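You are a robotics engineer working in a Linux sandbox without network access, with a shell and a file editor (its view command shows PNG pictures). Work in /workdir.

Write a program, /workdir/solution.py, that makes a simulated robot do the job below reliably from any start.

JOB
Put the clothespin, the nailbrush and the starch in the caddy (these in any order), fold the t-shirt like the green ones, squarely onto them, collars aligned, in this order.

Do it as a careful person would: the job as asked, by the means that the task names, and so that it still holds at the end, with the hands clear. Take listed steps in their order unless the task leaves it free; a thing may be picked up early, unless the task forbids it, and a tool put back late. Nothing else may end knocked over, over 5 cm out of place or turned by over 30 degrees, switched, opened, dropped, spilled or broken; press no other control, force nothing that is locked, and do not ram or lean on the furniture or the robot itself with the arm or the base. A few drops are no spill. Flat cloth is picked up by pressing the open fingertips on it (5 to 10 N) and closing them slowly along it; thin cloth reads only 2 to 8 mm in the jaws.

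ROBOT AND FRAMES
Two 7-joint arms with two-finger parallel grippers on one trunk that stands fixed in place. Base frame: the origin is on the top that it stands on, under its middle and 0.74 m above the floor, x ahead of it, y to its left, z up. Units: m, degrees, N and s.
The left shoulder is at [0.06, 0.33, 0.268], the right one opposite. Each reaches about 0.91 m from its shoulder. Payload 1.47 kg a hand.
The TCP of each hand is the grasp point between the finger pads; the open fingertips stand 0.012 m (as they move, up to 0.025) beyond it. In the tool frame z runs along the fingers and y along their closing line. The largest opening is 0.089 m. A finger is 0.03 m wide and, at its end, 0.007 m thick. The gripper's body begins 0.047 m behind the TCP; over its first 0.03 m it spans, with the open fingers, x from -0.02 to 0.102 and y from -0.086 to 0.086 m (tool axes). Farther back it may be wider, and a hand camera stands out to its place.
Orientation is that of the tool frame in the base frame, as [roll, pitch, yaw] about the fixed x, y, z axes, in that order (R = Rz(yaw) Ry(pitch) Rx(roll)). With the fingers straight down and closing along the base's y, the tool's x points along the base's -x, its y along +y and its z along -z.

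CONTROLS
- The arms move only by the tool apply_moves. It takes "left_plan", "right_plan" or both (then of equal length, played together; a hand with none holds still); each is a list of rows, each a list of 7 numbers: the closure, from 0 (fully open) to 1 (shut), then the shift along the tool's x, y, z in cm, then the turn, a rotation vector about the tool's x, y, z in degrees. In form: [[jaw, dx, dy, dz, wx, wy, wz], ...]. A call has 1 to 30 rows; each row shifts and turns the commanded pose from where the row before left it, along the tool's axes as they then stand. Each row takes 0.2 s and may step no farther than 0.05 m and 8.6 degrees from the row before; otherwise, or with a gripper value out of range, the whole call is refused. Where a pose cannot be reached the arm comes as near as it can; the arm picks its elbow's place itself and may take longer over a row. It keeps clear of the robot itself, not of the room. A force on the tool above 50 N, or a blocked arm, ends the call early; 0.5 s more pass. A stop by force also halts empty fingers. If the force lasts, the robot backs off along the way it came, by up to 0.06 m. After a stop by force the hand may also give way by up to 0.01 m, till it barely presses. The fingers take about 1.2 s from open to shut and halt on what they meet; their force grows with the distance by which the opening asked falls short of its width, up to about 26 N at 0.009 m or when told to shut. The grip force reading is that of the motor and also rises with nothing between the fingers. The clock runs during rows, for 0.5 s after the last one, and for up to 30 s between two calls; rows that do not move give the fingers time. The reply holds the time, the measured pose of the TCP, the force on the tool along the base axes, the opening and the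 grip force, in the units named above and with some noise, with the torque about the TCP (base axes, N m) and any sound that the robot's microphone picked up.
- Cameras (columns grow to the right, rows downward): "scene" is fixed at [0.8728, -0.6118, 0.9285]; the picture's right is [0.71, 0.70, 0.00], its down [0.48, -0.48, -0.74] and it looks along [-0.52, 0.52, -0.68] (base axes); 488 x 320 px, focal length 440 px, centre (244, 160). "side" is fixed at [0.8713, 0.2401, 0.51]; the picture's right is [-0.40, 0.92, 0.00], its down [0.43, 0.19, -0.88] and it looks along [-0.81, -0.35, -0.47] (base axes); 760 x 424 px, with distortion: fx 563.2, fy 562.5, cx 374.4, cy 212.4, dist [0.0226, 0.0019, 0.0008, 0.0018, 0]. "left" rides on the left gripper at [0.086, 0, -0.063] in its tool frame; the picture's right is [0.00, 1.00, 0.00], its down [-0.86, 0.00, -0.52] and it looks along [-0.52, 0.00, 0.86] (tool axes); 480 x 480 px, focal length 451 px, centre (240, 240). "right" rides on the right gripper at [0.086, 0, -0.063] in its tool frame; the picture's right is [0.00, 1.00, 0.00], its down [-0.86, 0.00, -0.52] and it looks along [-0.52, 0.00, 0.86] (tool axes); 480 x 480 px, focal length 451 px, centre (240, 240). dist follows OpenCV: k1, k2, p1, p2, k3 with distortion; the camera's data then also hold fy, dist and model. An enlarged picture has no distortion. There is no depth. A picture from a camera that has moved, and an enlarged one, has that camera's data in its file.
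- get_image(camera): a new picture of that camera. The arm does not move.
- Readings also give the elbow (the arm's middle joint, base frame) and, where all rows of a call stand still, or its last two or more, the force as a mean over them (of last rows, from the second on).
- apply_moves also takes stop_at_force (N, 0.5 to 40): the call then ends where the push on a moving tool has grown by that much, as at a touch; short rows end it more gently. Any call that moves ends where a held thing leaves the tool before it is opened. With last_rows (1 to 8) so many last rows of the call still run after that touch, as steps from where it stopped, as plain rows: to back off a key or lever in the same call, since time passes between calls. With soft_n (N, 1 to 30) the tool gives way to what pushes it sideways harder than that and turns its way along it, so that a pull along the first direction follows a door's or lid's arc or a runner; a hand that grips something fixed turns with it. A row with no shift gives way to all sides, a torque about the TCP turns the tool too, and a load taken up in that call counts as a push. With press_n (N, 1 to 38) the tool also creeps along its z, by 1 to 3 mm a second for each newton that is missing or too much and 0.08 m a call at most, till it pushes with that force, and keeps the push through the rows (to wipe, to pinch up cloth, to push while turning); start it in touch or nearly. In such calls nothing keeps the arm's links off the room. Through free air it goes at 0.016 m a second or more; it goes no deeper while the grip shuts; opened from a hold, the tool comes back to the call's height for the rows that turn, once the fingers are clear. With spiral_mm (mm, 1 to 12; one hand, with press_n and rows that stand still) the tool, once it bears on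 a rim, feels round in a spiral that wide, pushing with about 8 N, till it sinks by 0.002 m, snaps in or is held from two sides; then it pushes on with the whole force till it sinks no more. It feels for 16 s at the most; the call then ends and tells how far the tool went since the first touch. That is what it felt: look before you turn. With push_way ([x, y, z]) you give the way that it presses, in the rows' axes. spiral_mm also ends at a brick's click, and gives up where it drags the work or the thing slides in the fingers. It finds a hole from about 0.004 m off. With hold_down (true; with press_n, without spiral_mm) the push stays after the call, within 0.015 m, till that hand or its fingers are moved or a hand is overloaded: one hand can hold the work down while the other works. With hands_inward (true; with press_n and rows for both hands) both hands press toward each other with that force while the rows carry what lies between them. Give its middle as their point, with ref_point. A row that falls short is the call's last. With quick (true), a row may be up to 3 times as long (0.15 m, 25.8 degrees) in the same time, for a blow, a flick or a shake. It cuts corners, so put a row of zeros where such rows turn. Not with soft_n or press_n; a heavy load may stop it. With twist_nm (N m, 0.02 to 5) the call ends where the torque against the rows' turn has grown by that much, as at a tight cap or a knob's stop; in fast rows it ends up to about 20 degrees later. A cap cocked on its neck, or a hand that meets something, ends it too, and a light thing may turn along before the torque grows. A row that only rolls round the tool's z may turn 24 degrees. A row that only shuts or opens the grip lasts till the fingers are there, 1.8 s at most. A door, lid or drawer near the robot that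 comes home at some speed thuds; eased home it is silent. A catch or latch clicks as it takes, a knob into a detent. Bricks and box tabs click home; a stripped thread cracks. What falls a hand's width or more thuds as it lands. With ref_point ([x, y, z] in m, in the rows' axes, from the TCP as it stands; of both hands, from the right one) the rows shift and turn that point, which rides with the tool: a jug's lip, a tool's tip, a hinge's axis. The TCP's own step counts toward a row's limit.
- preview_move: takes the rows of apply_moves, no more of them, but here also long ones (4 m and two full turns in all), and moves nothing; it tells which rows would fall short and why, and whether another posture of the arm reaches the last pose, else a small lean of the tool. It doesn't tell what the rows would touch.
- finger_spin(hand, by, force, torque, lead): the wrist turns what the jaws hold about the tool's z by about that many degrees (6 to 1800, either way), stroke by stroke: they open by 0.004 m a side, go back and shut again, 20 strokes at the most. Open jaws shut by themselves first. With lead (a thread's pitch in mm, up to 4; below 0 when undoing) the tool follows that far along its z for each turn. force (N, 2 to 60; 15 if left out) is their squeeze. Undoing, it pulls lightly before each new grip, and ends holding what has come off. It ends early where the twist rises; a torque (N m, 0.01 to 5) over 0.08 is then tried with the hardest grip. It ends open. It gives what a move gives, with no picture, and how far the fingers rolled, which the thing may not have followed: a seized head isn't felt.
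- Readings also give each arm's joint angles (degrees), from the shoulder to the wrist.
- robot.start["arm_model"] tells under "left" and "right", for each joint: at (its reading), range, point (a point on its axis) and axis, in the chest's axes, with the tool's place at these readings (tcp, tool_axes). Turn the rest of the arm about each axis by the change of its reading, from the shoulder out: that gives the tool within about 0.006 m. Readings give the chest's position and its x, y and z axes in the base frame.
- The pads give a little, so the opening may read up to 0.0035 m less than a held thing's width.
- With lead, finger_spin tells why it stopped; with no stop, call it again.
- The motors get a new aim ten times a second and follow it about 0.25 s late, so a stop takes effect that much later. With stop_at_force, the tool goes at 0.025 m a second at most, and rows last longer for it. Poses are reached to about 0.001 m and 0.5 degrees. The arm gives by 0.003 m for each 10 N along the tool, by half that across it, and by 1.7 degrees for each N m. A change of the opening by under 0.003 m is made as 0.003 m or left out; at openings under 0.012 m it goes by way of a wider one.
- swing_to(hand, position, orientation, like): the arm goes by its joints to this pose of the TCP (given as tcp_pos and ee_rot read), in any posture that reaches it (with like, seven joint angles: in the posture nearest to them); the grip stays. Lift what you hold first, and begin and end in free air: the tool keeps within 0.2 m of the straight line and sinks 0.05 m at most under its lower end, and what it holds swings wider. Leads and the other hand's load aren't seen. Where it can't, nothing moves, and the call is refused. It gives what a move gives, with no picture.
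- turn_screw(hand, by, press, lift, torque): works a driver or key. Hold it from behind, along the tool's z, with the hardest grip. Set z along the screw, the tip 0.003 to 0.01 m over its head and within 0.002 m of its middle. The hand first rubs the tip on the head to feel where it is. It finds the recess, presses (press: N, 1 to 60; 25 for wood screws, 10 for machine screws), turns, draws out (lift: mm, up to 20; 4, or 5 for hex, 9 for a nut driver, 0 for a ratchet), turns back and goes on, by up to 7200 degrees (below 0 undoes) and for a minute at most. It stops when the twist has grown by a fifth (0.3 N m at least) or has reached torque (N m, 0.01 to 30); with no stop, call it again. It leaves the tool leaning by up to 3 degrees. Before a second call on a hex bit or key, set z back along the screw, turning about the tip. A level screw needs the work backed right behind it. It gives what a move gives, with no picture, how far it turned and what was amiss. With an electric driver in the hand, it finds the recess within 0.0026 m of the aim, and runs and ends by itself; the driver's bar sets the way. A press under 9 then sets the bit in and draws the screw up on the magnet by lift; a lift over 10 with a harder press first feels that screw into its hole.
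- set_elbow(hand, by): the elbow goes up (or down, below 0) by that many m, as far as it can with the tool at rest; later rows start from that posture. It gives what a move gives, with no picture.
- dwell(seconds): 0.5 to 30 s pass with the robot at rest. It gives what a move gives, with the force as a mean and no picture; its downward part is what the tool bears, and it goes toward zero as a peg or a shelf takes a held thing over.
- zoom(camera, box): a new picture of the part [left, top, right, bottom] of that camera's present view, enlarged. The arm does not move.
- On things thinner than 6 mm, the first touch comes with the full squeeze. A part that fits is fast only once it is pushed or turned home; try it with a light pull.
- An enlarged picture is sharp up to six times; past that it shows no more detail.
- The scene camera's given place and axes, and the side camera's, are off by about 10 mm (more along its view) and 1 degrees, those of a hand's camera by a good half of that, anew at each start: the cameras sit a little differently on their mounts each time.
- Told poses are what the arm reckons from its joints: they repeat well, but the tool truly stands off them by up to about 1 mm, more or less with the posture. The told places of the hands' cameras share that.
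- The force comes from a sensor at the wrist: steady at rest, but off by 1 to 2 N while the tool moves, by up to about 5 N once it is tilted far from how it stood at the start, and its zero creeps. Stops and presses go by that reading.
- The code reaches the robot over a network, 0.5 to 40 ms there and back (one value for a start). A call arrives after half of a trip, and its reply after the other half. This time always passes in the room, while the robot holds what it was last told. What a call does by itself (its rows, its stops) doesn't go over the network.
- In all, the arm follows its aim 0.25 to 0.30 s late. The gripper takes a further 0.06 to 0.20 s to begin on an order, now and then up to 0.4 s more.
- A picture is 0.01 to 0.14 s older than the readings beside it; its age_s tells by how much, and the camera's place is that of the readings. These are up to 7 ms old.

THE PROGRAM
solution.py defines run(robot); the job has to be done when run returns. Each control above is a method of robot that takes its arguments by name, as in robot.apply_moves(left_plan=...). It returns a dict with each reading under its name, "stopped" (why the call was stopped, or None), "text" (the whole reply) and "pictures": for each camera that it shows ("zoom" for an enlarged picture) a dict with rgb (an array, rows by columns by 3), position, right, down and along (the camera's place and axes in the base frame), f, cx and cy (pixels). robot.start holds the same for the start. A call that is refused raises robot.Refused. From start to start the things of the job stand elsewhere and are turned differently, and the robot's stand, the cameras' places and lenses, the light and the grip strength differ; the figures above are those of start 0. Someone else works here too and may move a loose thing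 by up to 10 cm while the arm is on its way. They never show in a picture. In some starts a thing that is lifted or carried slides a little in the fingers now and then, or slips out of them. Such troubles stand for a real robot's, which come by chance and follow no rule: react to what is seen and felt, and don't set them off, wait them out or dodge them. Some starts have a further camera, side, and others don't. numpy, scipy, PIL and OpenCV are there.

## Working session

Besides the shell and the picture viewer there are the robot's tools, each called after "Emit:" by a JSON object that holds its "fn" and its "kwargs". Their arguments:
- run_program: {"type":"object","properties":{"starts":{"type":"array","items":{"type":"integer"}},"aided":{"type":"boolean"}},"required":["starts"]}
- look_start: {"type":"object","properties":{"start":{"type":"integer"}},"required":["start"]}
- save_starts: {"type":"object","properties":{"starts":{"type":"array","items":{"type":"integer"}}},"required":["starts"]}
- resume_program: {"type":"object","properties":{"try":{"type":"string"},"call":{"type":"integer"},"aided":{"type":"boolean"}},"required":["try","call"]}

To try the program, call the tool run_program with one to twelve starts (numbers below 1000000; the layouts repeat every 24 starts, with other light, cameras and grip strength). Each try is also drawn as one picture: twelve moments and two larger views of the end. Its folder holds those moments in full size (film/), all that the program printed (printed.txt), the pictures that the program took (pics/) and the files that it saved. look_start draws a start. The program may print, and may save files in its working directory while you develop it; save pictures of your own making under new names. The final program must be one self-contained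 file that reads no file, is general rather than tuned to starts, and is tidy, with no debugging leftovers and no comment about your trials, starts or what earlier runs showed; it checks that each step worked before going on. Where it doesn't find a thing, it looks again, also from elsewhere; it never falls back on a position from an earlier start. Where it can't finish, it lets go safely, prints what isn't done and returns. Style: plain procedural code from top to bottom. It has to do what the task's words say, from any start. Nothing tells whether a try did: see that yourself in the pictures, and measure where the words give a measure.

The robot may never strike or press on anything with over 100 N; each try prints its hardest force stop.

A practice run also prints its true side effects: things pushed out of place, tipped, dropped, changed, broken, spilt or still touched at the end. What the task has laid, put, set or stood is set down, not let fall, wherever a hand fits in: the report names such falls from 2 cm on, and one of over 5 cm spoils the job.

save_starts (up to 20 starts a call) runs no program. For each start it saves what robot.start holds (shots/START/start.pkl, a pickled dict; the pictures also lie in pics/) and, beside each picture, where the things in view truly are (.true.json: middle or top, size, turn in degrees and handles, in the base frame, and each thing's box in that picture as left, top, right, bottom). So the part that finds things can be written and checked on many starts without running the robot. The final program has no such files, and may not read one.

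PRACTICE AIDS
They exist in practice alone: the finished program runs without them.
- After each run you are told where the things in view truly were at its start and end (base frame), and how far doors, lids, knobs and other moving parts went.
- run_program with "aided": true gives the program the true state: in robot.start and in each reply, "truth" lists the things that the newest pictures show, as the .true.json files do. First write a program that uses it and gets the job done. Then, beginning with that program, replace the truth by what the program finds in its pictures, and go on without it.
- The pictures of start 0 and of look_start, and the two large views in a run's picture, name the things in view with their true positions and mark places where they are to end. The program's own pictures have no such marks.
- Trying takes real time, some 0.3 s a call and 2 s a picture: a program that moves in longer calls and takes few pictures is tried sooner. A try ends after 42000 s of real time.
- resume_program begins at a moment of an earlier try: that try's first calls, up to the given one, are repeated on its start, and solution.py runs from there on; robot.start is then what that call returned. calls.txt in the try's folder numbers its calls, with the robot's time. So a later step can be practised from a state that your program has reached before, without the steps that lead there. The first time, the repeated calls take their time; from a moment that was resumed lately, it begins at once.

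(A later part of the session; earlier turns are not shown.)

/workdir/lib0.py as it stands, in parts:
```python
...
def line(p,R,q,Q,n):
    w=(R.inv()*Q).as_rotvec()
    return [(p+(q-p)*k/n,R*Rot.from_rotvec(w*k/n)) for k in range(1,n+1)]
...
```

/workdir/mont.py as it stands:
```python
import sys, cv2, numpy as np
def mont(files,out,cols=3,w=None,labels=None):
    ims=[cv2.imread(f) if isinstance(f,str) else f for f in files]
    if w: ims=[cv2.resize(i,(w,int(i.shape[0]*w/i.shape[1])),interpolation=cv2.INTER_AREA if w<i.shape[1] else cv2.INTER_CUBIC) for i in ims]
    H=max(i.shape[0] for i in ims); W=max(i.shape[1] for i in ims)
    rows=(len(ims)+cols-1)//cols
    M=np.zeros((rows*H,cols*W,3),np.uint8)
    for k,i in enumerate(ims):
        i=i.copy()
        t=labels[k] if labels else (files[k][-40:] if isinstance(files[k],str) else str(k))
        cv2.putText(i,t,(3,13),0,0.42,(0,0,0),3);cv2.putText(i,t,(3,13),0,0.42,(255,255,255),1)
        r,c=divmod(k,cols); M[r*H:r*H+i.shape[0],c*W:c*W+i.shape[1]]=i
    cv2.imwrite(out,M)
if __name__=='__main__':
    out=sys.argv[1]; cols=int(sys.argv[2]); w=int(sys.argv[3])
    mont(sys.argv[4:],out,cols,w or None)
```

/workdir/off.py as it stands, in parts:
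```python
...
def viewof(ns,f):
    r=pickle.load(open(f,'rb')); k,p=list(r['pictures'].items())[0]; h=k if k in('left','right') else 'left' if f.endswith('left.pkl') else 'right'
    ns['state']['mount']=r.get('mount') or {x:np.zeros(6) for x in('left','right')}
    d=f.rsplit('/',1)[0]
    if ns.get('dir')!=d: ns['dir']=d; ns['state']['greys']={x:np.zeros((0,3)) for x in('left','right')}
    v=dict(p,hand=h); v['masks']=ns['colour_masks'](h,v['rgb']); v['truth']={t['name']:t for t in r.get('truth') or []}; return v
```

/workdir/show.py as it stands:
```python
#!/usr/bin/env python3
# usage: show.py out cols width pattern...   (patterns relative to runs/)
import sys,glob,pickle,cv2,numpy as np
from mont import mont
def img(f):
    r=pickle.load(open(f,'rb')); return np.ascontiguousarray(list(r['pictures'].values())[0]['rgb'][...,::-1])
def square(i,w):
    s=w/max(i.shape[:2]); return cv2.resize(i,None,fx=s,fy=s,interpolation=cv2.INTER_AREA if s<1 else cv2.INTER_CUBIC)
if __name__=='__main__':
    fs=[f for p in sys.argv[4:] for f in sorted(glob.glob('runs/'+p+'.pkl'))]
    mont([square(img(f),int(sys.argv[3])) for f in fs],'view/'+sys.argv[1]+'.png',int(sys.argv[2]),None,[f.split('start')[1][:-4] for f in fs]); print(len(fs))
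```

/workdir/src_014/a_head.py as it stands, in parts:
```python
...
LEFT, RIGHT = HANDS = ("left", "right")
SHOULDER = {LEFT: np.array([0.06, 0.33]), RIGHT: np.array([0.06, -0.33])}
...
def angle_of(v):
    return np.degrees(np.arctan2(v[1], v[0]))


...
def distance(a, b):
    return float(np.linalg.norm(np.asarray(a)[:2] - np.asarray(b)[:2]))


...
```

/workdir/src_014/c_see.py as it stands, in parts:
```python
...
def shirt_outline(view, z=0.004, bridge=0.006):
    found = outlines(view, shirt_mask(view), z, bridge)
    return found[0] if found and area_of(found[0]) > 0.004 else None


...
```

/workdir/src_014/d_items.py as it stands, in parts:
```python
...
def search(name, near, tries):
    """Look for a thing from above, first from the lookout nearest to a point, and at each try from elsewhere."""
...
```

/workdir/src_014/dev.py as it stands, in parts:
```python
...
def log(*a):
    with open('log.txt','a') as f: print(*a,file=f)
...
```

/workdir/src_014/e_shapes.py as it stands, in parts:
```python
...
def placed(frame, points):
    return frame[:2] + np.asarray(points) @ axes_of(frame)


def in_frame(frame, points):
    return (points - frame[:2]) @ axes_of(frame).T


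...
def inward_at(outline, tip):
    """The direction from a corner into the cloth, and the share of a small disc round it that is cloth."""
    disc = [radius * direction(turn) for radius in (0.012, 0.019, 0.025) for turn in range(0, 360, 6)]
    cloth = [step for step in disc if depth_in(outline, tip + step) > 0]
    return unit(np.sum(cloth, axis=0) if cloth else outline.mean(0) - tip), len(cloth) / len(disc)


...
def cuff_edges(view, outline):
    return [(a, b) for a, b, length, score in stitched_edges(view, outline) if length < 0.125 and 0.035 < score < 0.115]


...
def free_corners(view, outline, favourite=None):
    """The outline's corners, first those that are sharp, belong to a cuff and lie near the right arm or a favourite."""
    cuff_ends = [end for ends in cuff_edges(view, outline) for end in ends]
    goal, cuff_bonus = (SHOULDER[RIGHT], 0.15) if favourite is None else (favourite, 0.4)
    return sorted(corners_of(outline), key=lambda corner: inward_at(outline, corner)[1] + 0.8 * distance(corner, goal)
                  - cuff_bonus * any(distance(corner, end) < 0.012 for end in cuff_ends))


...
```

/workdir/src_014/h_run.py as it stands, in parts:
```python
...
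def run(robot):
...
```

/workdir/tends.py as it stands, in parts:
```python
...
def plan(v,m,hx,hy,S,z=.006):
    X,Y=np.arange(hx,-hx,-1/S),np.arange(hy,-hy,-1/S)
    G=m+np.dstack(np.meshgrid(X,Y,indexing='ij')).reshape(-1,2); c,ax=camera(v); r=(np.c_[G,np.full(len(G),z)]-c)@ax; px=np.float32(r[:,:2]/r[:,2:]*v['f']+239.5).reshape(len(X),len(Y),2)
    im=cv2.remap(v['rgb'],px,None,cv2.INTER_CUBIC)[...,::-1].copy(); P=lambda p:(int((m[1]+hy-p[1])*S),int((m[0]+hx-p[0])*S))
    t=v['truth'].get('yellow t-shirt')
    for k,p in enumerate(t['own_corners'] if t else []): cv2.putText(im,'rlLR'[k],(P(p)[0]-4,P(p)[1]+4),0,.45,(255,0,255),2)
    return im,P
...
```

View /workdir/view/a.png

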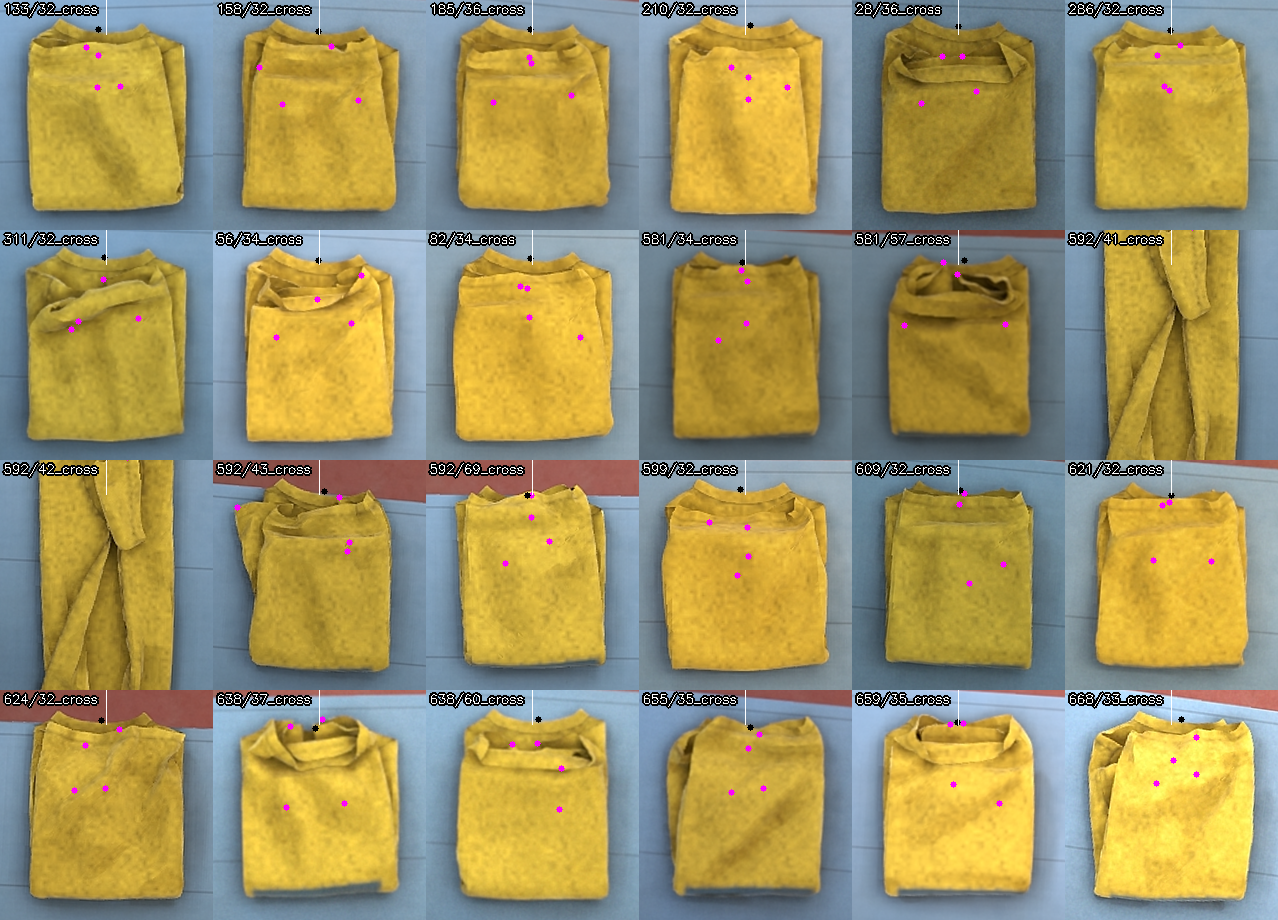

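```bash
cd /workdir && cat tends.py; ./show.py a 6 300 '014_start636/*_o[0-9]*_left' '014_start636/*_ends*_left'; grep -E "^truth|^tail|^span|NOTDONE" runs/014_start636/log.txt | cut -c1-220; ls runs/014_start636/*.pkl | sed 's/.*\///' | tr '\n' ' '
```

```text
#!/usr/bin/env python3
# tends.py cols 'glob of ends pics' : tail picture (with truth + pinch) and the overview after it
import sys,re
from off import *
from mont import mont
ns=prog('a_head.py','b_move.py','c_see.py','e_shapes.py'); globals().update(ns)
def plan(v,m,hx,hy,S,z=.006):
    X,Y=np.arange(hx,-hx,-1/S),np.arange(hy,-hy,-1/S)
    G=m+np.dstack(np.meshgrid(X,Y,indexing='ij')).reshape(-1,2); c,ax=camera(v); r=(np.c_[G,np.full(len(G),z)]-c)@ax; px=np.float32(r[:,:2]/r[:,2:]*v['f']+239.5).reshape(len(X),len(Y),2)
    im=cv2.remap(v['rgb'],px,None,cv2.INTER_CUBIC)[...,::-1].copy(); P=lambda p:(int((m[1]+hy-p[1])*S),int((m[0]+hx-p[0])*S))
    t=v['truth'].get('yellow t-shirt')
    for k,p in enumerate(t['own_corners'] if t else []): cv2.putText(im,'rlLR'[k],(P(p)[0]-4,P(p)[1]+4),0,.45,(255,0,255),2)
    return im,P
if __name__=='__main__':
  ims=[];N=[]
  for f in [f for p in sys.argv[2:] for f in sorted(glob.glob('runs/'+p+'.pkl'))]:
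    d=f.rsplit('/',1)[0]; L=open(d+'/log.txt').read(); fs=sorted(glob.glob(d+'/*.pkl'))
    for g in sorted(glob.glob(d+'/0[1-4]_*left.pkl')): viewof(ns,g)
    work=np.array(re.search(r'room \[(.*?)\]',L).group(1).split(),float)
    k=[g for g in fs if '_ends' in g].index(f); tip=np.array(re.findall(r'tail \[(.*?)\]',L)[k].split(),float)
    a,P=plan(viewof(ns,f),placed(work,(0.25,0.03)),.14,.14,700); cv2.circle(a,P(tip),6,(0,0,255),2)
    b,P=plan(viewof(ns,fs[fs.index(f)+1]),placed(work,(0.2,0)),.25,.25,392)
    ims.append(np.hstack([a[:196,:196],b[:196,:196]])); N.append(f.split('start')[1][:-9]+' '+re.findall(r'span (.*)',L)[k][:5])
  mont(ims,'view/a.png',int(sys.argv[1]),None,N)
19
truth ([[0.253, 0.026, 0.001], [0.261, 0.05, 0.001], [0.21, 0.099, 0.001], [0.324, 0.052, 0.007]], [0.181, 0.045, 0.01], 0.23, 0.068)
tail [ 0.272 -0.028] -1.3 [[0.351, -0.065, 0.014], [0.335, 0.018, 0.002], [0.272, -0.055, 0.001], [0.374, -0.123, 0.069]]
span 0.32499999999999996
truth ([[0.36, -0.027, 0.004], [0.215, 0.173, 0.002], [0.148, 0.152, 0.001], [0.279, -0.195, 0.009]], [0.283, -0.033, 0.002], 0.41, 0.04)
tail [ 0.352 -0.042] 0.6 [[0.284, -0.072, 0.036], [0.316, -0.026, 0.002], [0.315, -0.13, 0.001], [0.367, -0.048, 0.111]]
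NOTDONE a move ended early (stopped in row 1 (left hand): the held thing left the tool; the commanded pose is now the measured one)
truth ([[0.29, -0.012, 0.002], [0.305, 0.057, 0.002], [0.311, -0.032, 0.001], [0.342, -0.023, 0.048]], [0.364, -0.061, 0.028], 0.18, 0.083)
tail [0.409 0.044] 0.6 [[0.271, -0.126, 0.039], [0.318, -0.133, 0.188], [0.297, 0.028, 0.001], [0.391, -0.08, 0.001]]
span 0.32499999999999996
truth ([[0.35, -0.137, 0.005], [0.171, -0.171, 0.003], [0.185, 0.104, 0.001], [0.304, 0.104, 0.021]], [0.173, 0.101, 0.02], 0.57, 0.058)
span 0.44500000000000006
truth ([[0.334, -0.105, 0.005], [0.164, -0.161, 0.002], [0.349, 0.028, 0.001], [0.23, 0.154, 0.032]], [0.181, 0.137, 0.008], 0.39, 0.071)
truth ([[0.107, 0.088, 0.01], [0.18, -0.032, 0.008], [0.463, -0.041, 0.022], [0.361, 0.122, 0.001]], [0.484, -0.011, 0.006], 0.64, 0.041)
tail [0.307 0.078] -1.3 [[0.315, -0.11, 0.074], [0.313, -0.101, 0.188], [0.389, 0.069, 0.007], [0.286, -0.073, 0.001]]
span 0.385
truth ([[0.28, -0.118, 0.004], [0.155, -0.102, 0.002], [0.297, 0.107, 0.021], [0.282, 0.055, 0.001]], [0.198, 0.114, 0.009], 0.33, 0.055)
span 0.385
truth ([[0.286, -0.14, 0.03], [0.33, -0.046, 0.002], [0.255, 0.065, 0.008], [0.28, -0.034, 0.006]], [0.194, 0.098, 0.008], 0.42, 0.043)
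truth ([[0.078, -0.061, 0.002], [0.135, 0.06, 0.006], [0.425, 0.045, 0.048], [0.377, -0.096, 0.001]], [0.464, -0.014, 0.013], 0.67, 0.05)
tail [0.41  0.099] 0.6 [[0.304, -0.112, 0.212], [0.289, -0.075, 0.112], [0.426, 0.05, 0.002], [0.25, 0.005, 0.006]]
span 0.355
truth ([[0.138, -0.102, 0.002], [0.156, -0.012, 0.008], [0.175, 0.154, 0.002], [0.269, 0.053, 0.001]], [0.234, 0.113, 0.029], 0.3, 0.081)
tail [ 0.421 -0.006] 0.6 [[0.37, -0.07, 0.002], [0.34, -0.072, 0.013], [0.298, -0.109, 0.247], [0.319, -0.144, 0.018]]
span 0.32499999999999996
truth ([[0.18, 0.101, 0.002], [0.271, 0.044, 0.005], [0.103, -0.131, 0.001], [0.243, 0.047, 0.001]], [0.161, -0.047, 0.001], 0.33, 0.065)
tail [0.429 0.023] 0.6 [[0.351, 0.006, 0.002], [0.389, -0.031, 0.011], [0.356, -0.131, 0.214], [0.378, -0.062, 0.001]]
span 0.355
truth ([[0.229, 0.173, 0.02], [0.249, 0.078, 0.016], [0.14, -0.162, 0.032], [0.416, -0.074, 0.009]], [0.218, -0.135, 0.018], 0.48, 0.051)
01_survey_left.pkl 02_survey_right.pkl 03_survey_left.pkl 04_survey_right.pkl 05_survey_left.pkl 06_survey_right.pkl 07_survey_left.pkl 08_survey_right.pkl 09_survey_left.pkl 10_survey_right.pkl 11_survey_left.pkl 12_items_right.pkl 13_items_right.pkl 14_items_right.pkl 15_items_right.pkl 16_items_right.pkl 17_items_right.pkl 18_items_right.pkl 19_items_right.pkl 20_items_right.pkl 21_items_right.pkl 22_items_right.pkl 23_items_right.pkl 24_items_right.pkl 25_room_right.pkl 26_o0_left.pkl 27_ends0_left.pkl 28_o1_left.pkl 29_ends1_left.pkl 30_o2_left.pkl 31_ends2_left.pkl 32_o3_left.pkl 33_o4_left.pkl 34_o5_left.pkl 35_ends5_left.pkl 36_o6_left.pkl 37_o7_left.pkl 38_o8_left.pkl 39_ends8_left.pkl 40_o9_left.pkl 41_ends9_left.pkl 42_o10_left.pkl 43_ends10_left.pkl 44_o11_left.pkl 
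```

View /workdir/view/a.png

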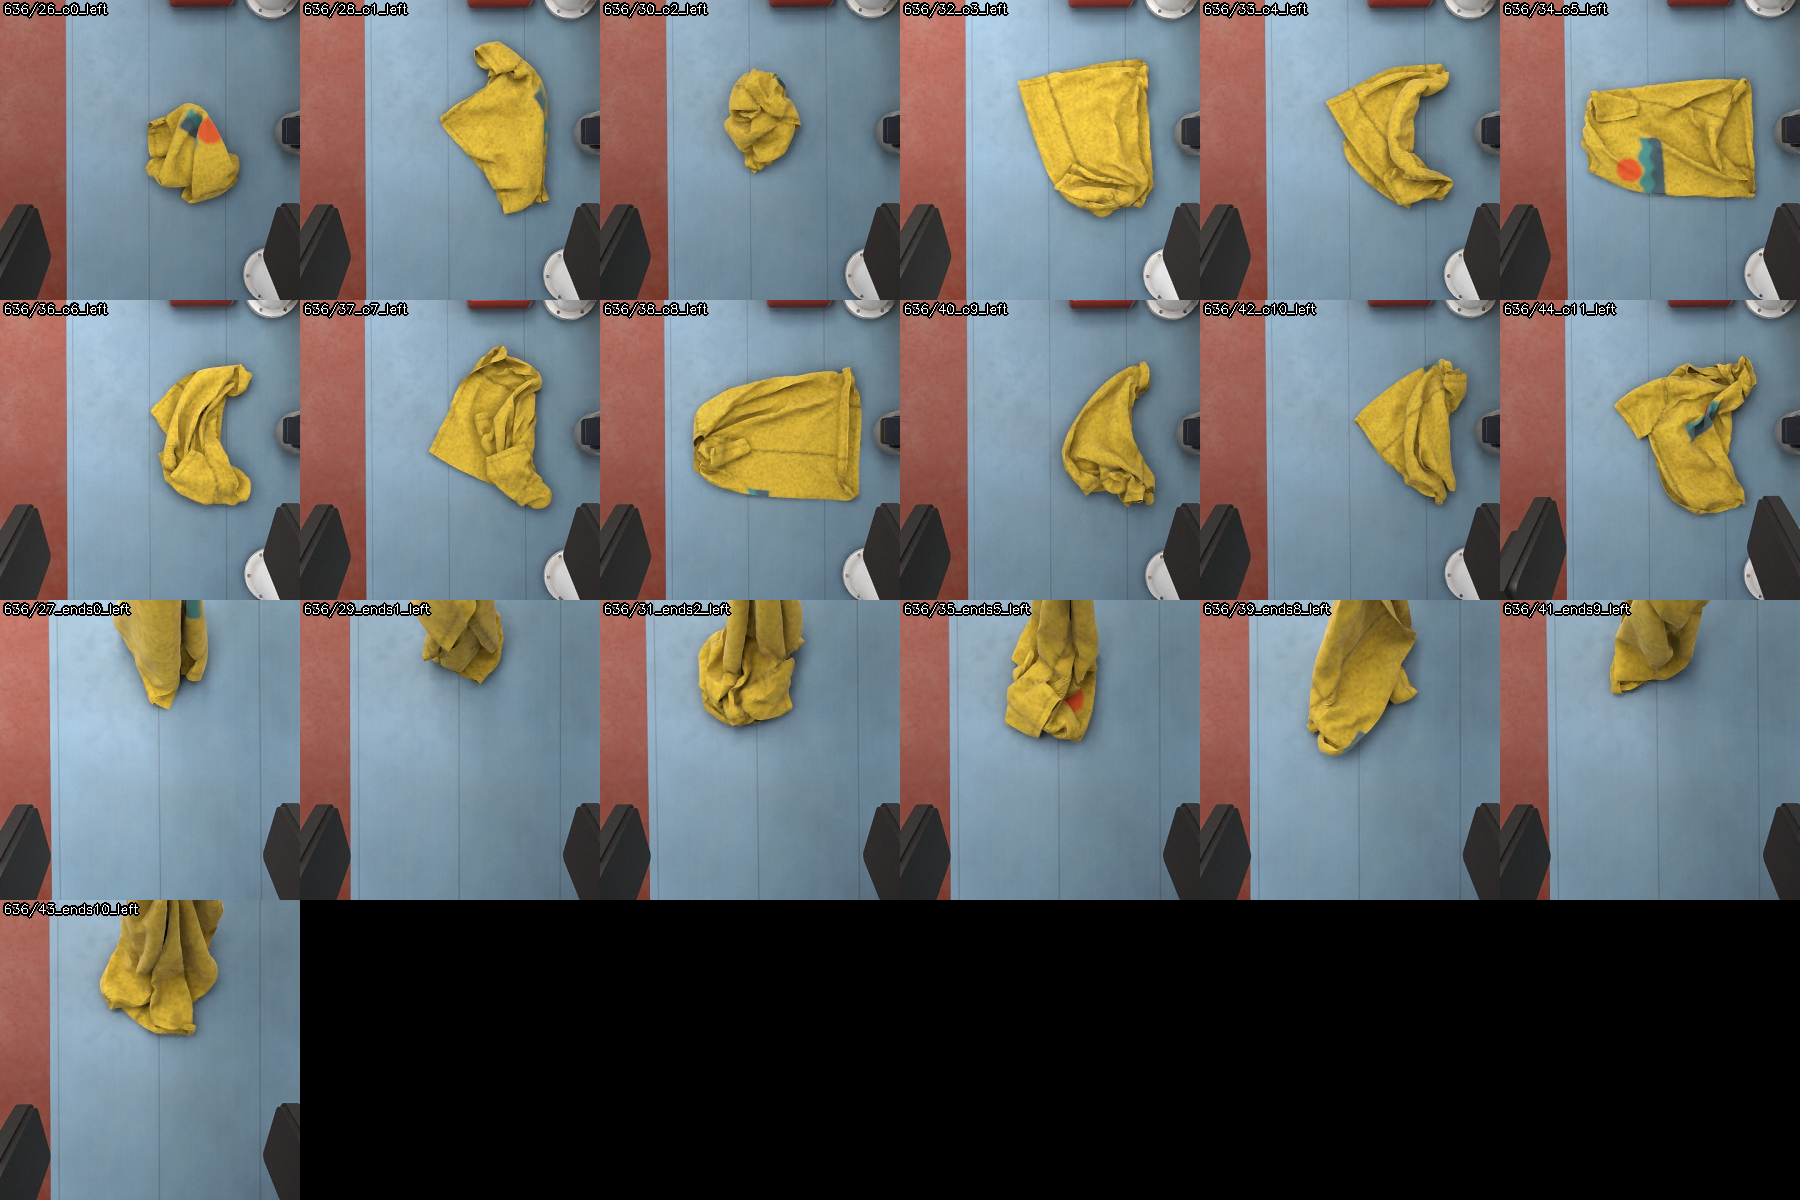

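```bash
cd /workdir && cat tfirst.py; python3 tfirst.py 2>&1 | tail -50
```

```text
from tends import *
import importlib
old={}; exec(''.join(open('/workdir/src_013/'+p).read() for p in('a_head.py','b_move.py','c_see.py','e_shapes.py')),old); old['state']=state
for f in sorted(glob.glob('runs/01[23]_*/*_o0_left.pkl')):
    d=f.rsplit('/',1)[0]
    for g in sorted(glob.glob(d+'/0[1-4]_*left.pkl')): viewof(ns,g)
    v=viewof(ns,f); o=shirt_outline(v); a=free_corners(v,o)[0]; b=old['free_corners'](v,o)[0]; R=np.array(v['truth']['yellow t-shirt']['own_corners'][3][:2]); c=np.array(v['truth']['yellow t-shirt']['centre'][:2])
    fr=np.append(c,angle_of(R-c)); print(d[5:],in_frame(fr,a).round(3),'same' if distance(a,b)<.002 else in_frame(fr,b).round(3),len(cuff_edges(v,o)),find_cuffs(v,o))
012_start101 [ 0.105 -0.072] same 2 None
012_start126 [ 0.106 -0.069] same 1 None
012_start151 [ 0.102 -0.072] same 1 None
012_start177 [ 0.105 -0.076] same 2 None
012_start204 [ 0.105 -0.072] same 3 None
012_start231 [ 0.105 -0.07 ] same 1 None
012_start256 [ 0.102 -0.074] same 1 None
012_start285 [ 0.104 -0.069] same 1 None
012_start289 [ 0.102 -0.073] same 1 None
012_start312 [ 0.106 -0.075] same 3 None
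012_start50 [ 0.105 -0.071] same 1 None
012_start50 [ 0.003 -0.14 ] same 0 None
012_start75 [ 0.105 -0.075] same 1 None
013_start107 [ 0.103 -0.07 ] same 1 None
013_start133 [ 0.103 -0.072] same 1 None
013_start158 [ 0.103 -0.072] same 1 None
013_start185 [ 0.104 -0.073] same 1 None
013_start210 [ 0.105 -0.069] same 1 None
013_start235 [-0.094  0.037] same 1 None
013_start28 [ 0.104 -0.07 ] same 1 None
013_start286 [ 0.105 -0.068] same 1 None
013_start311 [ 0.104 -0.072] same 1 None
013_start311 [-0.126  0.014] same 2 None
013_start356 [ 0.104 -0.075] same 1 None
013_start56 [ 0.105 -0.068] same 1 None
013_start82 [ 0.106 -0.069] same 1 None
```

```bash
cd /workdir && ./show.py a 6 300 '014_start603/*_[oe][0-9n]*_left' ; grep -E "^truth|^tail|^span|NOTDONE" runs/014_start603/log.txt | cut -c1-220; tail -5 runs/014_start603/log.txt | cut -c1-250; ls runs/014_start603 | grep -v pkl; tail -3 runs/014_start603/calls.txt
```

```text
12
truth ([[0.245, -0.187, 0.001], [0.251, -0.163, 0.001], [0.195, -0.119, 0.001], [0.313, -0.155, 0.007]], [0.172, -0.176, 0.01], 0.23, 0.068)
tail [0.407 0.063] 0.6 [[0.399, 0.064, 0.002], [0.304, -0.022, 0.002], [0.334, -0.178, 0.119], [0.316, -0.011, 0.014]]
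span 0.4750000000000001
truth ([[0.13, 0.128, 0.004], [0.383, 0.029, 0.002], [0.19, -0.239, 0.018], [0.397, -0.065, 0.003]], [0.173, -0.185, 0.014], 0.45, 0.043)
truth ([[0.117, 0.112, 0.019], [0.079, -0.155, 0.005], [0.429, -0.145, 0.011], [0.388, 0.097, 0.016]], [0.478, -0.014, 0.002], 0.83, 0.024)
tail [ 0.431 -0.01 ] 0.6 [[0.37, -0.151, 0.002], [0.349, -0.057, 0.002], [0.317, -0.006, 0.004], [0.288, -0.117, 0.195]]
span 0.355
truth ([[0.338, -0.073, 0.002], [0.2, 0.113, 0.021], [0.308, 0.14, 0.001], [0.135, -0.153, 0.001]], [0.296, -0.114, 0.005], 0.46, 0.042)
tail [ 0.414 -0.022] 0.6 [[0.305, -0.044, 0.005], [0.293, -0.141, 0.203], [0.326, -0.188, 0.03], [0.413, -0.029, 0.001]]
span 0.385
truth ([[0.282, -0.016, 0.002], [0.124, -0.168, 0.004], [0.291, -0.227, 0.002], [0.13, 0.139, 0.004]], [0.282, 0.023, 0.003], 0.39, 0.056)
span 0.4750000000000001
truth ([[0.341, 0.182, 0.005], [0.389, -0.125, 0.009], [0.098, -0.168, 0.009], [0.135, 0.131, 0.007]], [0.263, -0.036, 0.01], 0.5, 0.063)
NOTDONE there is no room for the fingers
truth ([[0.341, 0.182, 0.005], [0.389, -0.125, 0.009], [0.098, -0.168, 0.009], [0.135, 0.131, 0.007]], [0.263, -0.036, 0.01], 0.5, 0.063)
NOTDONE there is no room for the fingers
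truth ([[0.341, 0.182, 0.005], [0.389, -0.125, 0.009], [0.098, -0.168, 0.009], [0.135, 0.131, 0.007]], [0.263, -0.036, 0.01], 0.5, 0.063)
tail [0.356 0.056] 0.6 [[0.35, -0.017, 0.001], [0.287, -0.141, 0.002], [0.284, -0.164, 0.211], [0.348, 0.043, 0.002]]
tail [0.356 0.056] 0.6 [[0.35, -0.017, 0.001], [0.287, -0.141, 0.002], [0.284, -0.164, 0.211], [0.348, 0.043, 0.002]]
  [ends7] rows 2 t 344.8 real 76 r [0.319, -0.169, 0.24] [266, -10, 17] F[-0.1, -0.5, -0.2] o0.004 g28.1 e-0.04 
  swung left [ 45. -10.   0. 110.   0.  80. -52.] [51.3, -8.1, -6.2, 136.7, -0.9, 51.4, -51.2] 346.1  [ 0.    -0.     0.     0.096 -0.111 -0.087]
  [ends7] rows 1 t 348.2 real 233 l [0.344, 0.045, 0.118] [83, 0, 0] F[-0.2, 0.0, 0.0] o0.0343 g0.0 e0.08 
  [ends7] rows 3 t 349.4 real 82 l [0.343, 0.045, 0.008] [83, 0, 0] F[-0.2, 0.4, 0.9] o0.0343 g0.0 e0.13 
log.txt
pics
printed.txt
solution.pytail: cannot open 'runs/014_start603/calls.txt' for reading: No such file or directory
```

View /workdir/view/a.png

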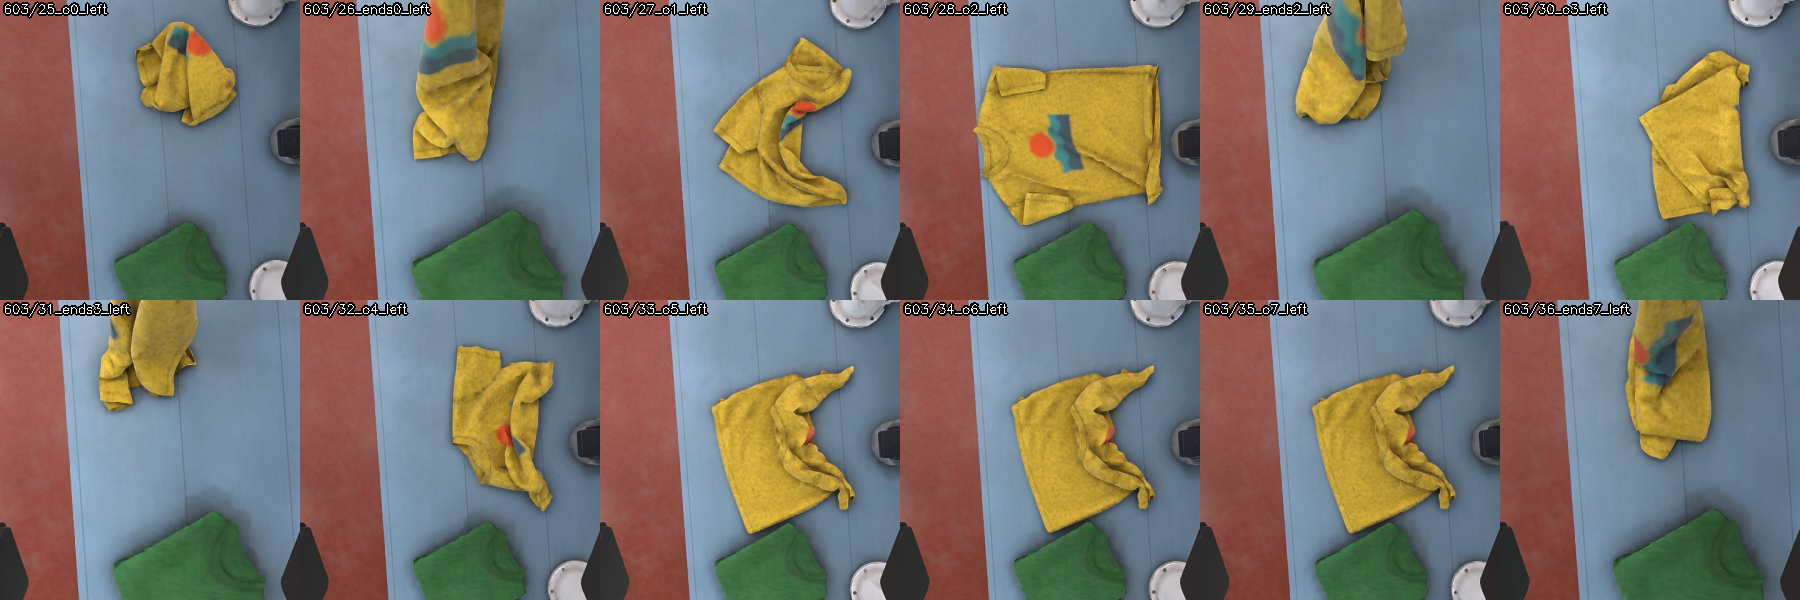

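```bash
cd /workdir && cat > tfirst.py <<'E'
from tends import *
ims=[];N=[]
for f in [f for p in sys.argv[1:] for f in sorted(glob.glob('runs/'+p+'/*_o0_left.pkl'))[:1]]:
    d=f.rsplit('/',1)[0]
    for g in sorted(glob.glob(d+'/0[1-4]_*left.pkl')): viewof(ns,g)
    v=viewof(ns,f); o=shirt_outline(v); C=free_corners(v,o); R=np.array(v['truth']['yellow t-shirt']['own_corners'][3][:2]); c=np.array(v['truth']['yellow t-shirt']['centre'][:2])
    fr=np.append(c,angle_of(R-c)); E=cuff_edges(v,o); ends=[e for p in E for e in p]
    print(d[5:],round(fr[2]),[(tuple((in_frame(fr,a)*1000).round().astype(int).tolist()),round(inward_at(o,a)[1],2),round(.8*distance(a,SHOULDER[RIGHT]),2),int(any(distance(a,e)<.012 for e in ends))) for a in C[:3]])
    im,P=plan(v,c,.14,.14,1000)
    for k,a in enumerate(C[:3]): cv2.circle(im,P(a),6,[(0,0,255),(255,0,0),(0,0,0)][k],2)
    for a,b in E: cv2.line(im,P(a),P(b),(255,255,255),1)
    ims.append(im); N.append(d[5:])
mont(ims,'view/a.png',6,None,N)
E
python3 tfirst.py '014_*'; for s in 636 603 581 624; do grep -E "^  \[ends0\]" runs/014_start$s/log.txt | cut -c1-200 | sed -n 1,7p; echo; done
```

```text
014_start581 -7 [((104, -72), 0.33, 0.4, 1), ((12, -122), 0.4, 0.33, 0), ((-105, -4), 0.34, 0.4, 0)]
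  [ends0] rows 1 t 110.2 real 31 r [0.25, -0.054, 0.12] [272, 0, 0] F[0.1, -0.4, 0.4] o0.0344 g0.1 e0.03 
  [ends0] rows 3 t 111.4 real 35 r [0.25, -0.054, 0.01] [272, 0, 0] F[-0.1, -0.1, 0.4] o0.0344 g0.2 e0.09 
  [ends0] rows 3 t 113.6 real 140 r [0.251, -0.053, 0.005] [272, 0, 0] F[-0.4, -0.5, 4.6] o0.0033 g25.7 e0.09 
  [ends0] rows 7 t 116.5 real 122 r [0.354, 0.132, 0.538] [270, 13, 20] F[-0.7, -0.3, -0.8] o0.003 g25.7 e0.10 
  [ends0] rows 11 t 120.1 real 118 l [0.353, 0.12, 0.381] [90, 0, -31] F[-0.1, 1.0, -0.2] o0.0888 g0.0 e-0.05 r [0.342, -0.129, 0.24] [270, -2, 13] F[0.2, -0.3, -0.5] o0.003 g26.0 e-0.01 
  [ends0] rows 3 t 121.4 real 44 r [0.337, -0.191, 0.176] [270, -4, 22] F[-0.5, 0.2, -0.4] o0.003 g25.8 e-0.03 
  [ends0] rows 1 t 125.8 real 198 l [0.281, -0.043, 0.119] [106, 0, 0] F[0.1, 0.2, 0.1] o0.034 g0.0 e0.08 

  [ends0] rows 1 t 98.7 real 29 r [0.139, -0.164, 0.121] [216, -5, -3] F[-0.2, 0.0, -0.1] o0.0343 g0.1 e-0.16 
  [ends0] rows 3 t 100.2 real 44 r [0.139, -0.164, 0.011] [216, -5, -4] F[-0.4, -0.3, 0.4] o0.0343 g0.1 e-0.04 
  [ends0] rows 3 t 102.7 real 157 r [0.139, -0.162, 0.004] [217, -5, -3] F[0.2, 0.5, 4.9] o0.0043 g27.8 e-0.03 
  [ends0] rows 7 t 105.0 real 106 r [0.354, 0.091, 0.536] [266, 12, 17] F[-0.2, -0.2, -1.0] o0.004 g27.8 e0.09 
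  [ends0] rows 12 t 108.8 real 134 l [0.349, 0.079, 0.38] [86, -2, -31] F[-0.3, 0.2, 0.0] o0.0888 g0.0 e-0.03 r [0.318, -0.169, 0.239] [266, -8, 8] F[-0.3, -0.1, -0.4] o0.004 g27.8 e-0.02 
  [ends0] rows 2 t 109.8 real 34 r [0.318, -0.169, 0.24] [266, -10, 17] F[-0.6, -0.2, -0.4] o0.004 g28.0 e-0.03 
  [ends0] rows 1 t 113.2 real 139 l [0.396, 0.051, 0.118] [74, 0, 0] F[-0.2, 0.2, -0.2] o0.0337 g0.0 e0.10 

  [ends0] rows 1 t 121.3 real 59 r [0.356, 0.077, 0.12] [323, 0, 0] F[-0.1, 0.1, 0.1] o0.0338 g0.1 e0.14 
  [ends0] rows 3 t 122.5 real 18 r [0.357, 0.076, 0.01] [323, 0, 0] F[-0.4, 0.0, 0.1] o0.0338 g0.0 e0.18 
  [ends0] rows 3 t 125.7 real 161 r [0.358, 0.077, 0.003] [323, 1, 0] F[0.0, 0.5, 5.6] o0.0032 g27.9 e0.18 
  [ends0] rows 6 t 127.5 real 90 r [0.359, 0.148, 0.535] [270, 14, 22] F[-0.5, 0.5, 0.1] o0.0032 g28.0 e0.11 
  [ends0] rows 12 t 131.2 real 139 l [0.354, 0.136, 0.38] [90, 0, -31] F[0.4, 0.0, 0.1] o0.0889 g0.1 e-0.05 r [0.343, -0.113, 0.24] [270, 1, 15] F[-0.4, 0.4, 0.7] o0.0032 g27.9 e-0.03 
  [ends0] rows 1 t 132.1 real 34 r [0.342, -0.115, 0.24] [270, -3, 22] F[0.0, 0.3, 1.0] o0.0032 g27.5 e-0.02 
  [ends0] rows 1 t 135.6 real 153 l [0.41, 0.088, 0.119] [76, 0, 0] F[0.0, 0.1, 0.2] o0.0338 g0.1 e0.10 

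  [ends0] rows 1 t 117.2 real 33 r [0.317, 0.029, 0.12] [309, 0, 0] F[-0.1, -0.1, 0.1] o0.0341 g0.0 e0.09 
  [ends0] rows 3 t 118.3 real 19 r [0.317, 0.03, 0.01] [309, 0, 0] F[-0.3, 0.1, 0.2] o0.0341 g0.0 e0.13 
  [ends0] rows 3 t 124.3 real 297 r [0.318, 0.032, 0.002] [309, 0, 0] F[-0.2, -0.9, 5.9] o0.0039 g9.2 e0.14 
  [ends0] rows 6 t 126.3 real 76 r [0.341, 0.128, 0.537] [270, 12, 20] F[-0.2, 0.0, -0.7] o0.0039 g8.7 e0.10 
  [ends0] rows 12 t 129.2 real 111 l [0.339, 0.118, 0.381] [90, 0, -31] F[-0.6, -0.5, -0.4] o0.0889 g0.0 e-0.06 r [0.325, -0.129, 0.24] [270, -4, 11] F[0.1, -0.2, 0.0] o0.0039 g8.9 e-0.01 
  [ends0] rows 2 t 130.2 real 47 r [0.325, -0.129, 0.24] [270, -6, 20] F[-0.1, -0.1, -0.1] o0.0039 g9.0 e-0.02 
  [ends0] rows 1 t 134.1 real 209 l [0.414, 0.056, 0.118] [72, 0, 0] F[-0.4, -0.4, 0.1] o0.0335 g0.1 e0.11 
```

View /workdir/view/a.png

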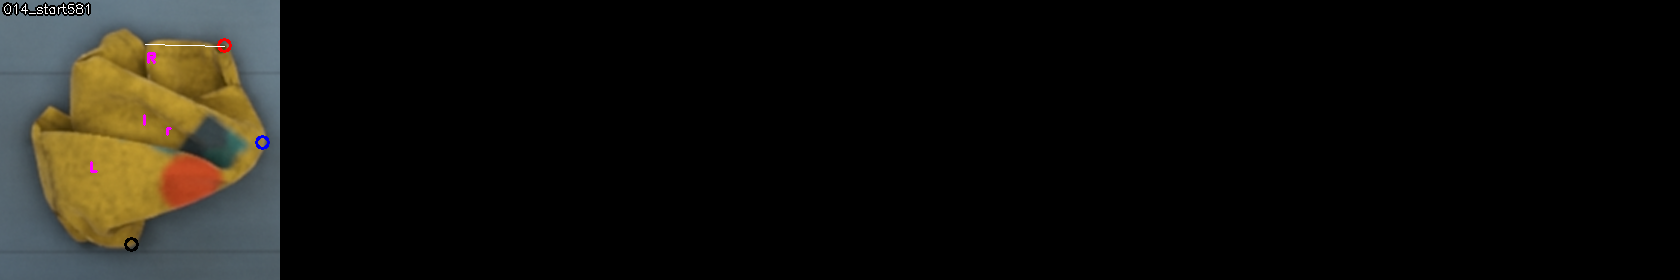

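```bash
cd /workdir && sed -i "s|for f in \[f for p in sys.argv\[1:\] for f in sorted(glob.glob('runs/'+p+'/\*_o0_left.pkl'))\[:1\]\]:|for f in [f for p in sys.argv[1:] for d in sorted(glob.glob('runs/'+p)) for f in sorted(glob.glob(d+'/*_o0_left.pkl'))[:1]]:|" tfirst.py && python3 tfirst.py '014_*'
```

```text
014_start581 -7 [((104, -72), 0.33, 0.4, 1), ((12, -122), 0.4, 0.33, 0), ((-105, -4), 0.34, 0.4, 0)]
014_start592 -8 [((104, -71), 0.34, 0.37, 1), ((10, -121), 0.41, 0.31, 0), ((-33, -97), 0.42, 0.33, 0)]
014_start599 -26 [((104, -73), 0.33, 0.38, 1), ((17, -120), 0.41, 0.33, 0), ((-11, -113), 0.43, 0.33, 0)]
014_start603 3 [((-105, -7), 0.37, 0.14, 1), ((105, -80), 0.32, 0.24, 1), ((15, -131), 0.42, 0.16, 1)]
014_start609 -34 [((104, -77), 0.32, 0.27, 1), ((23, -124), 0.41, 0.21, 1), ((-104, 56), 0.37, 0.35, 1)]
014_start621 -7 [((104, -72), 0.33, 0.43, 1), ((-102, -3), 0.35, 0.41, 0), ((10, -120), 0.41, 0.36, 0)]
014_start624 -20 [((104, -75), 0.33, 0.35, 1), ((-104, 48), 0.41, 0.44, 1), ((16, -123), 0.41, 0.3, 0)]
014_start636 -2 [((14, -124), 0.41, 0.26, 1), ((105, -74), 0.33, 0.33, 1), ((-104, 52), 0.38, 0.36, 1)]
014_start638 -33 [((103, -71), 0.33, 0.42, 1), ((24, -118), 0.42, 0.39, 0), ((108, 32), 0.34, 0.5, 0)]
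014_start655 -15 [((103, -72), 0.35, 0.47, 1), ((18, -118), 0.4, 0.42, 0), ((-11, -108), 0.43, 0.42, 0)]
014_start659 -14 [((104, -70), 0.34, 0.48, 1), ((16, -119), 0.4, 0.42, 0), ((32, -115), 0.43, 0.43, 0)]
014_start668 -24 [((104, -72), 0.34, 0.44, 1), ((22, -119), 0.41, 0.38, 0), ((-101, -6), 0.35, 0.46, 0)]
```

View /workdir/view/a.png

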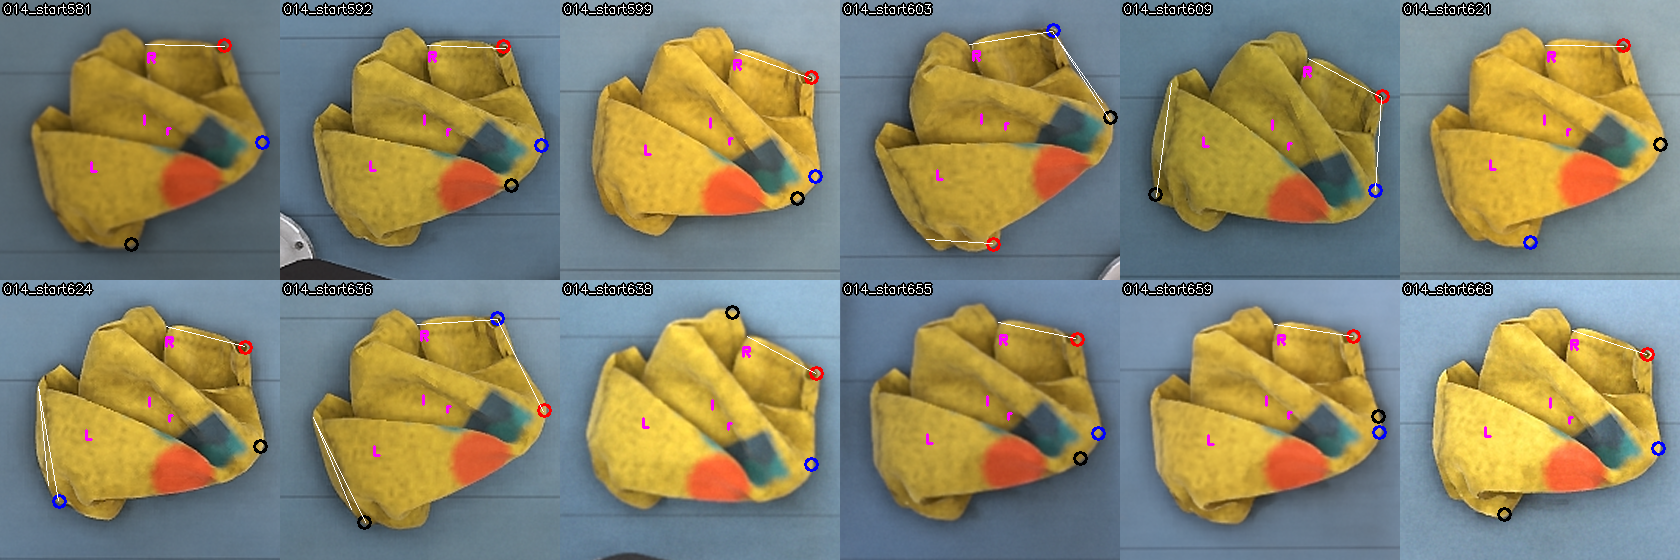

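```bash
cd /workdir && cat > tseq.py <<'E'
#!/usr/bin/env python3
# tseq.py cols px run... : overviews in order with truth letters and the hold taken after each
from tends import *
ims=[];N=[]; W=int(sys.argv[2])
for spec in sys.argv[3:]:
    d,_,first=spec.partition(':'); d='runs/'+d; L=open(d+'/log.txt').read(); work=np.array(re.search(r'room \[(.*?)\]',L).group(1).split(),float)
    for g in sorted(glob.glob(d+'/0[1-4]_*left.pkl')): viewof(ns,g)
    parts=re.split(r'\nflat ',L)[1:]
    for f,part in zip(sorted(glob.glob(d+'/*_o[0-9]*_left.pkl')),parts):
        if int(f.split('/')[-1].split('_')[0])<int(first or 0): continue
        im,P=plan(viewof(ns,f),placed(work,(0.2,0)),.27,.27,W/.54); kind=re.search(r'\[(hem|cuffs|ends|side)',part)
        for l in part.split('\n'):
            if re.match(r'  \[(hem|cuffs|ends)',l) and 'rows 3 ' in l:
                for h,x,y,z,o in re.findall(r' ([lr]) \[(.*?), (.*?), (.*?)\] .*? o(\S+)',l):
                    if float(z)<.02 and float(o)<.02 and not(h=='l' and kind.group(1)=='ends'): cv2.circle(im,P((float(x),float(y))),6,(0,0,255) if h=='r' else (255,0,0),2)
        ims.append(im[:W,:W]); N.append(f.split('start')[1][:-9]+' '+(kind.group(1) if kind else ''))
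mont(ims,'view/a.png',int(sys.argv[1]),None,N)
E
chmod +x tseq.py; ./tseq.py 6 290 014_start581:40 014_start592:45 014_start609:40 014_start638:45
```

```text
(no output)
```

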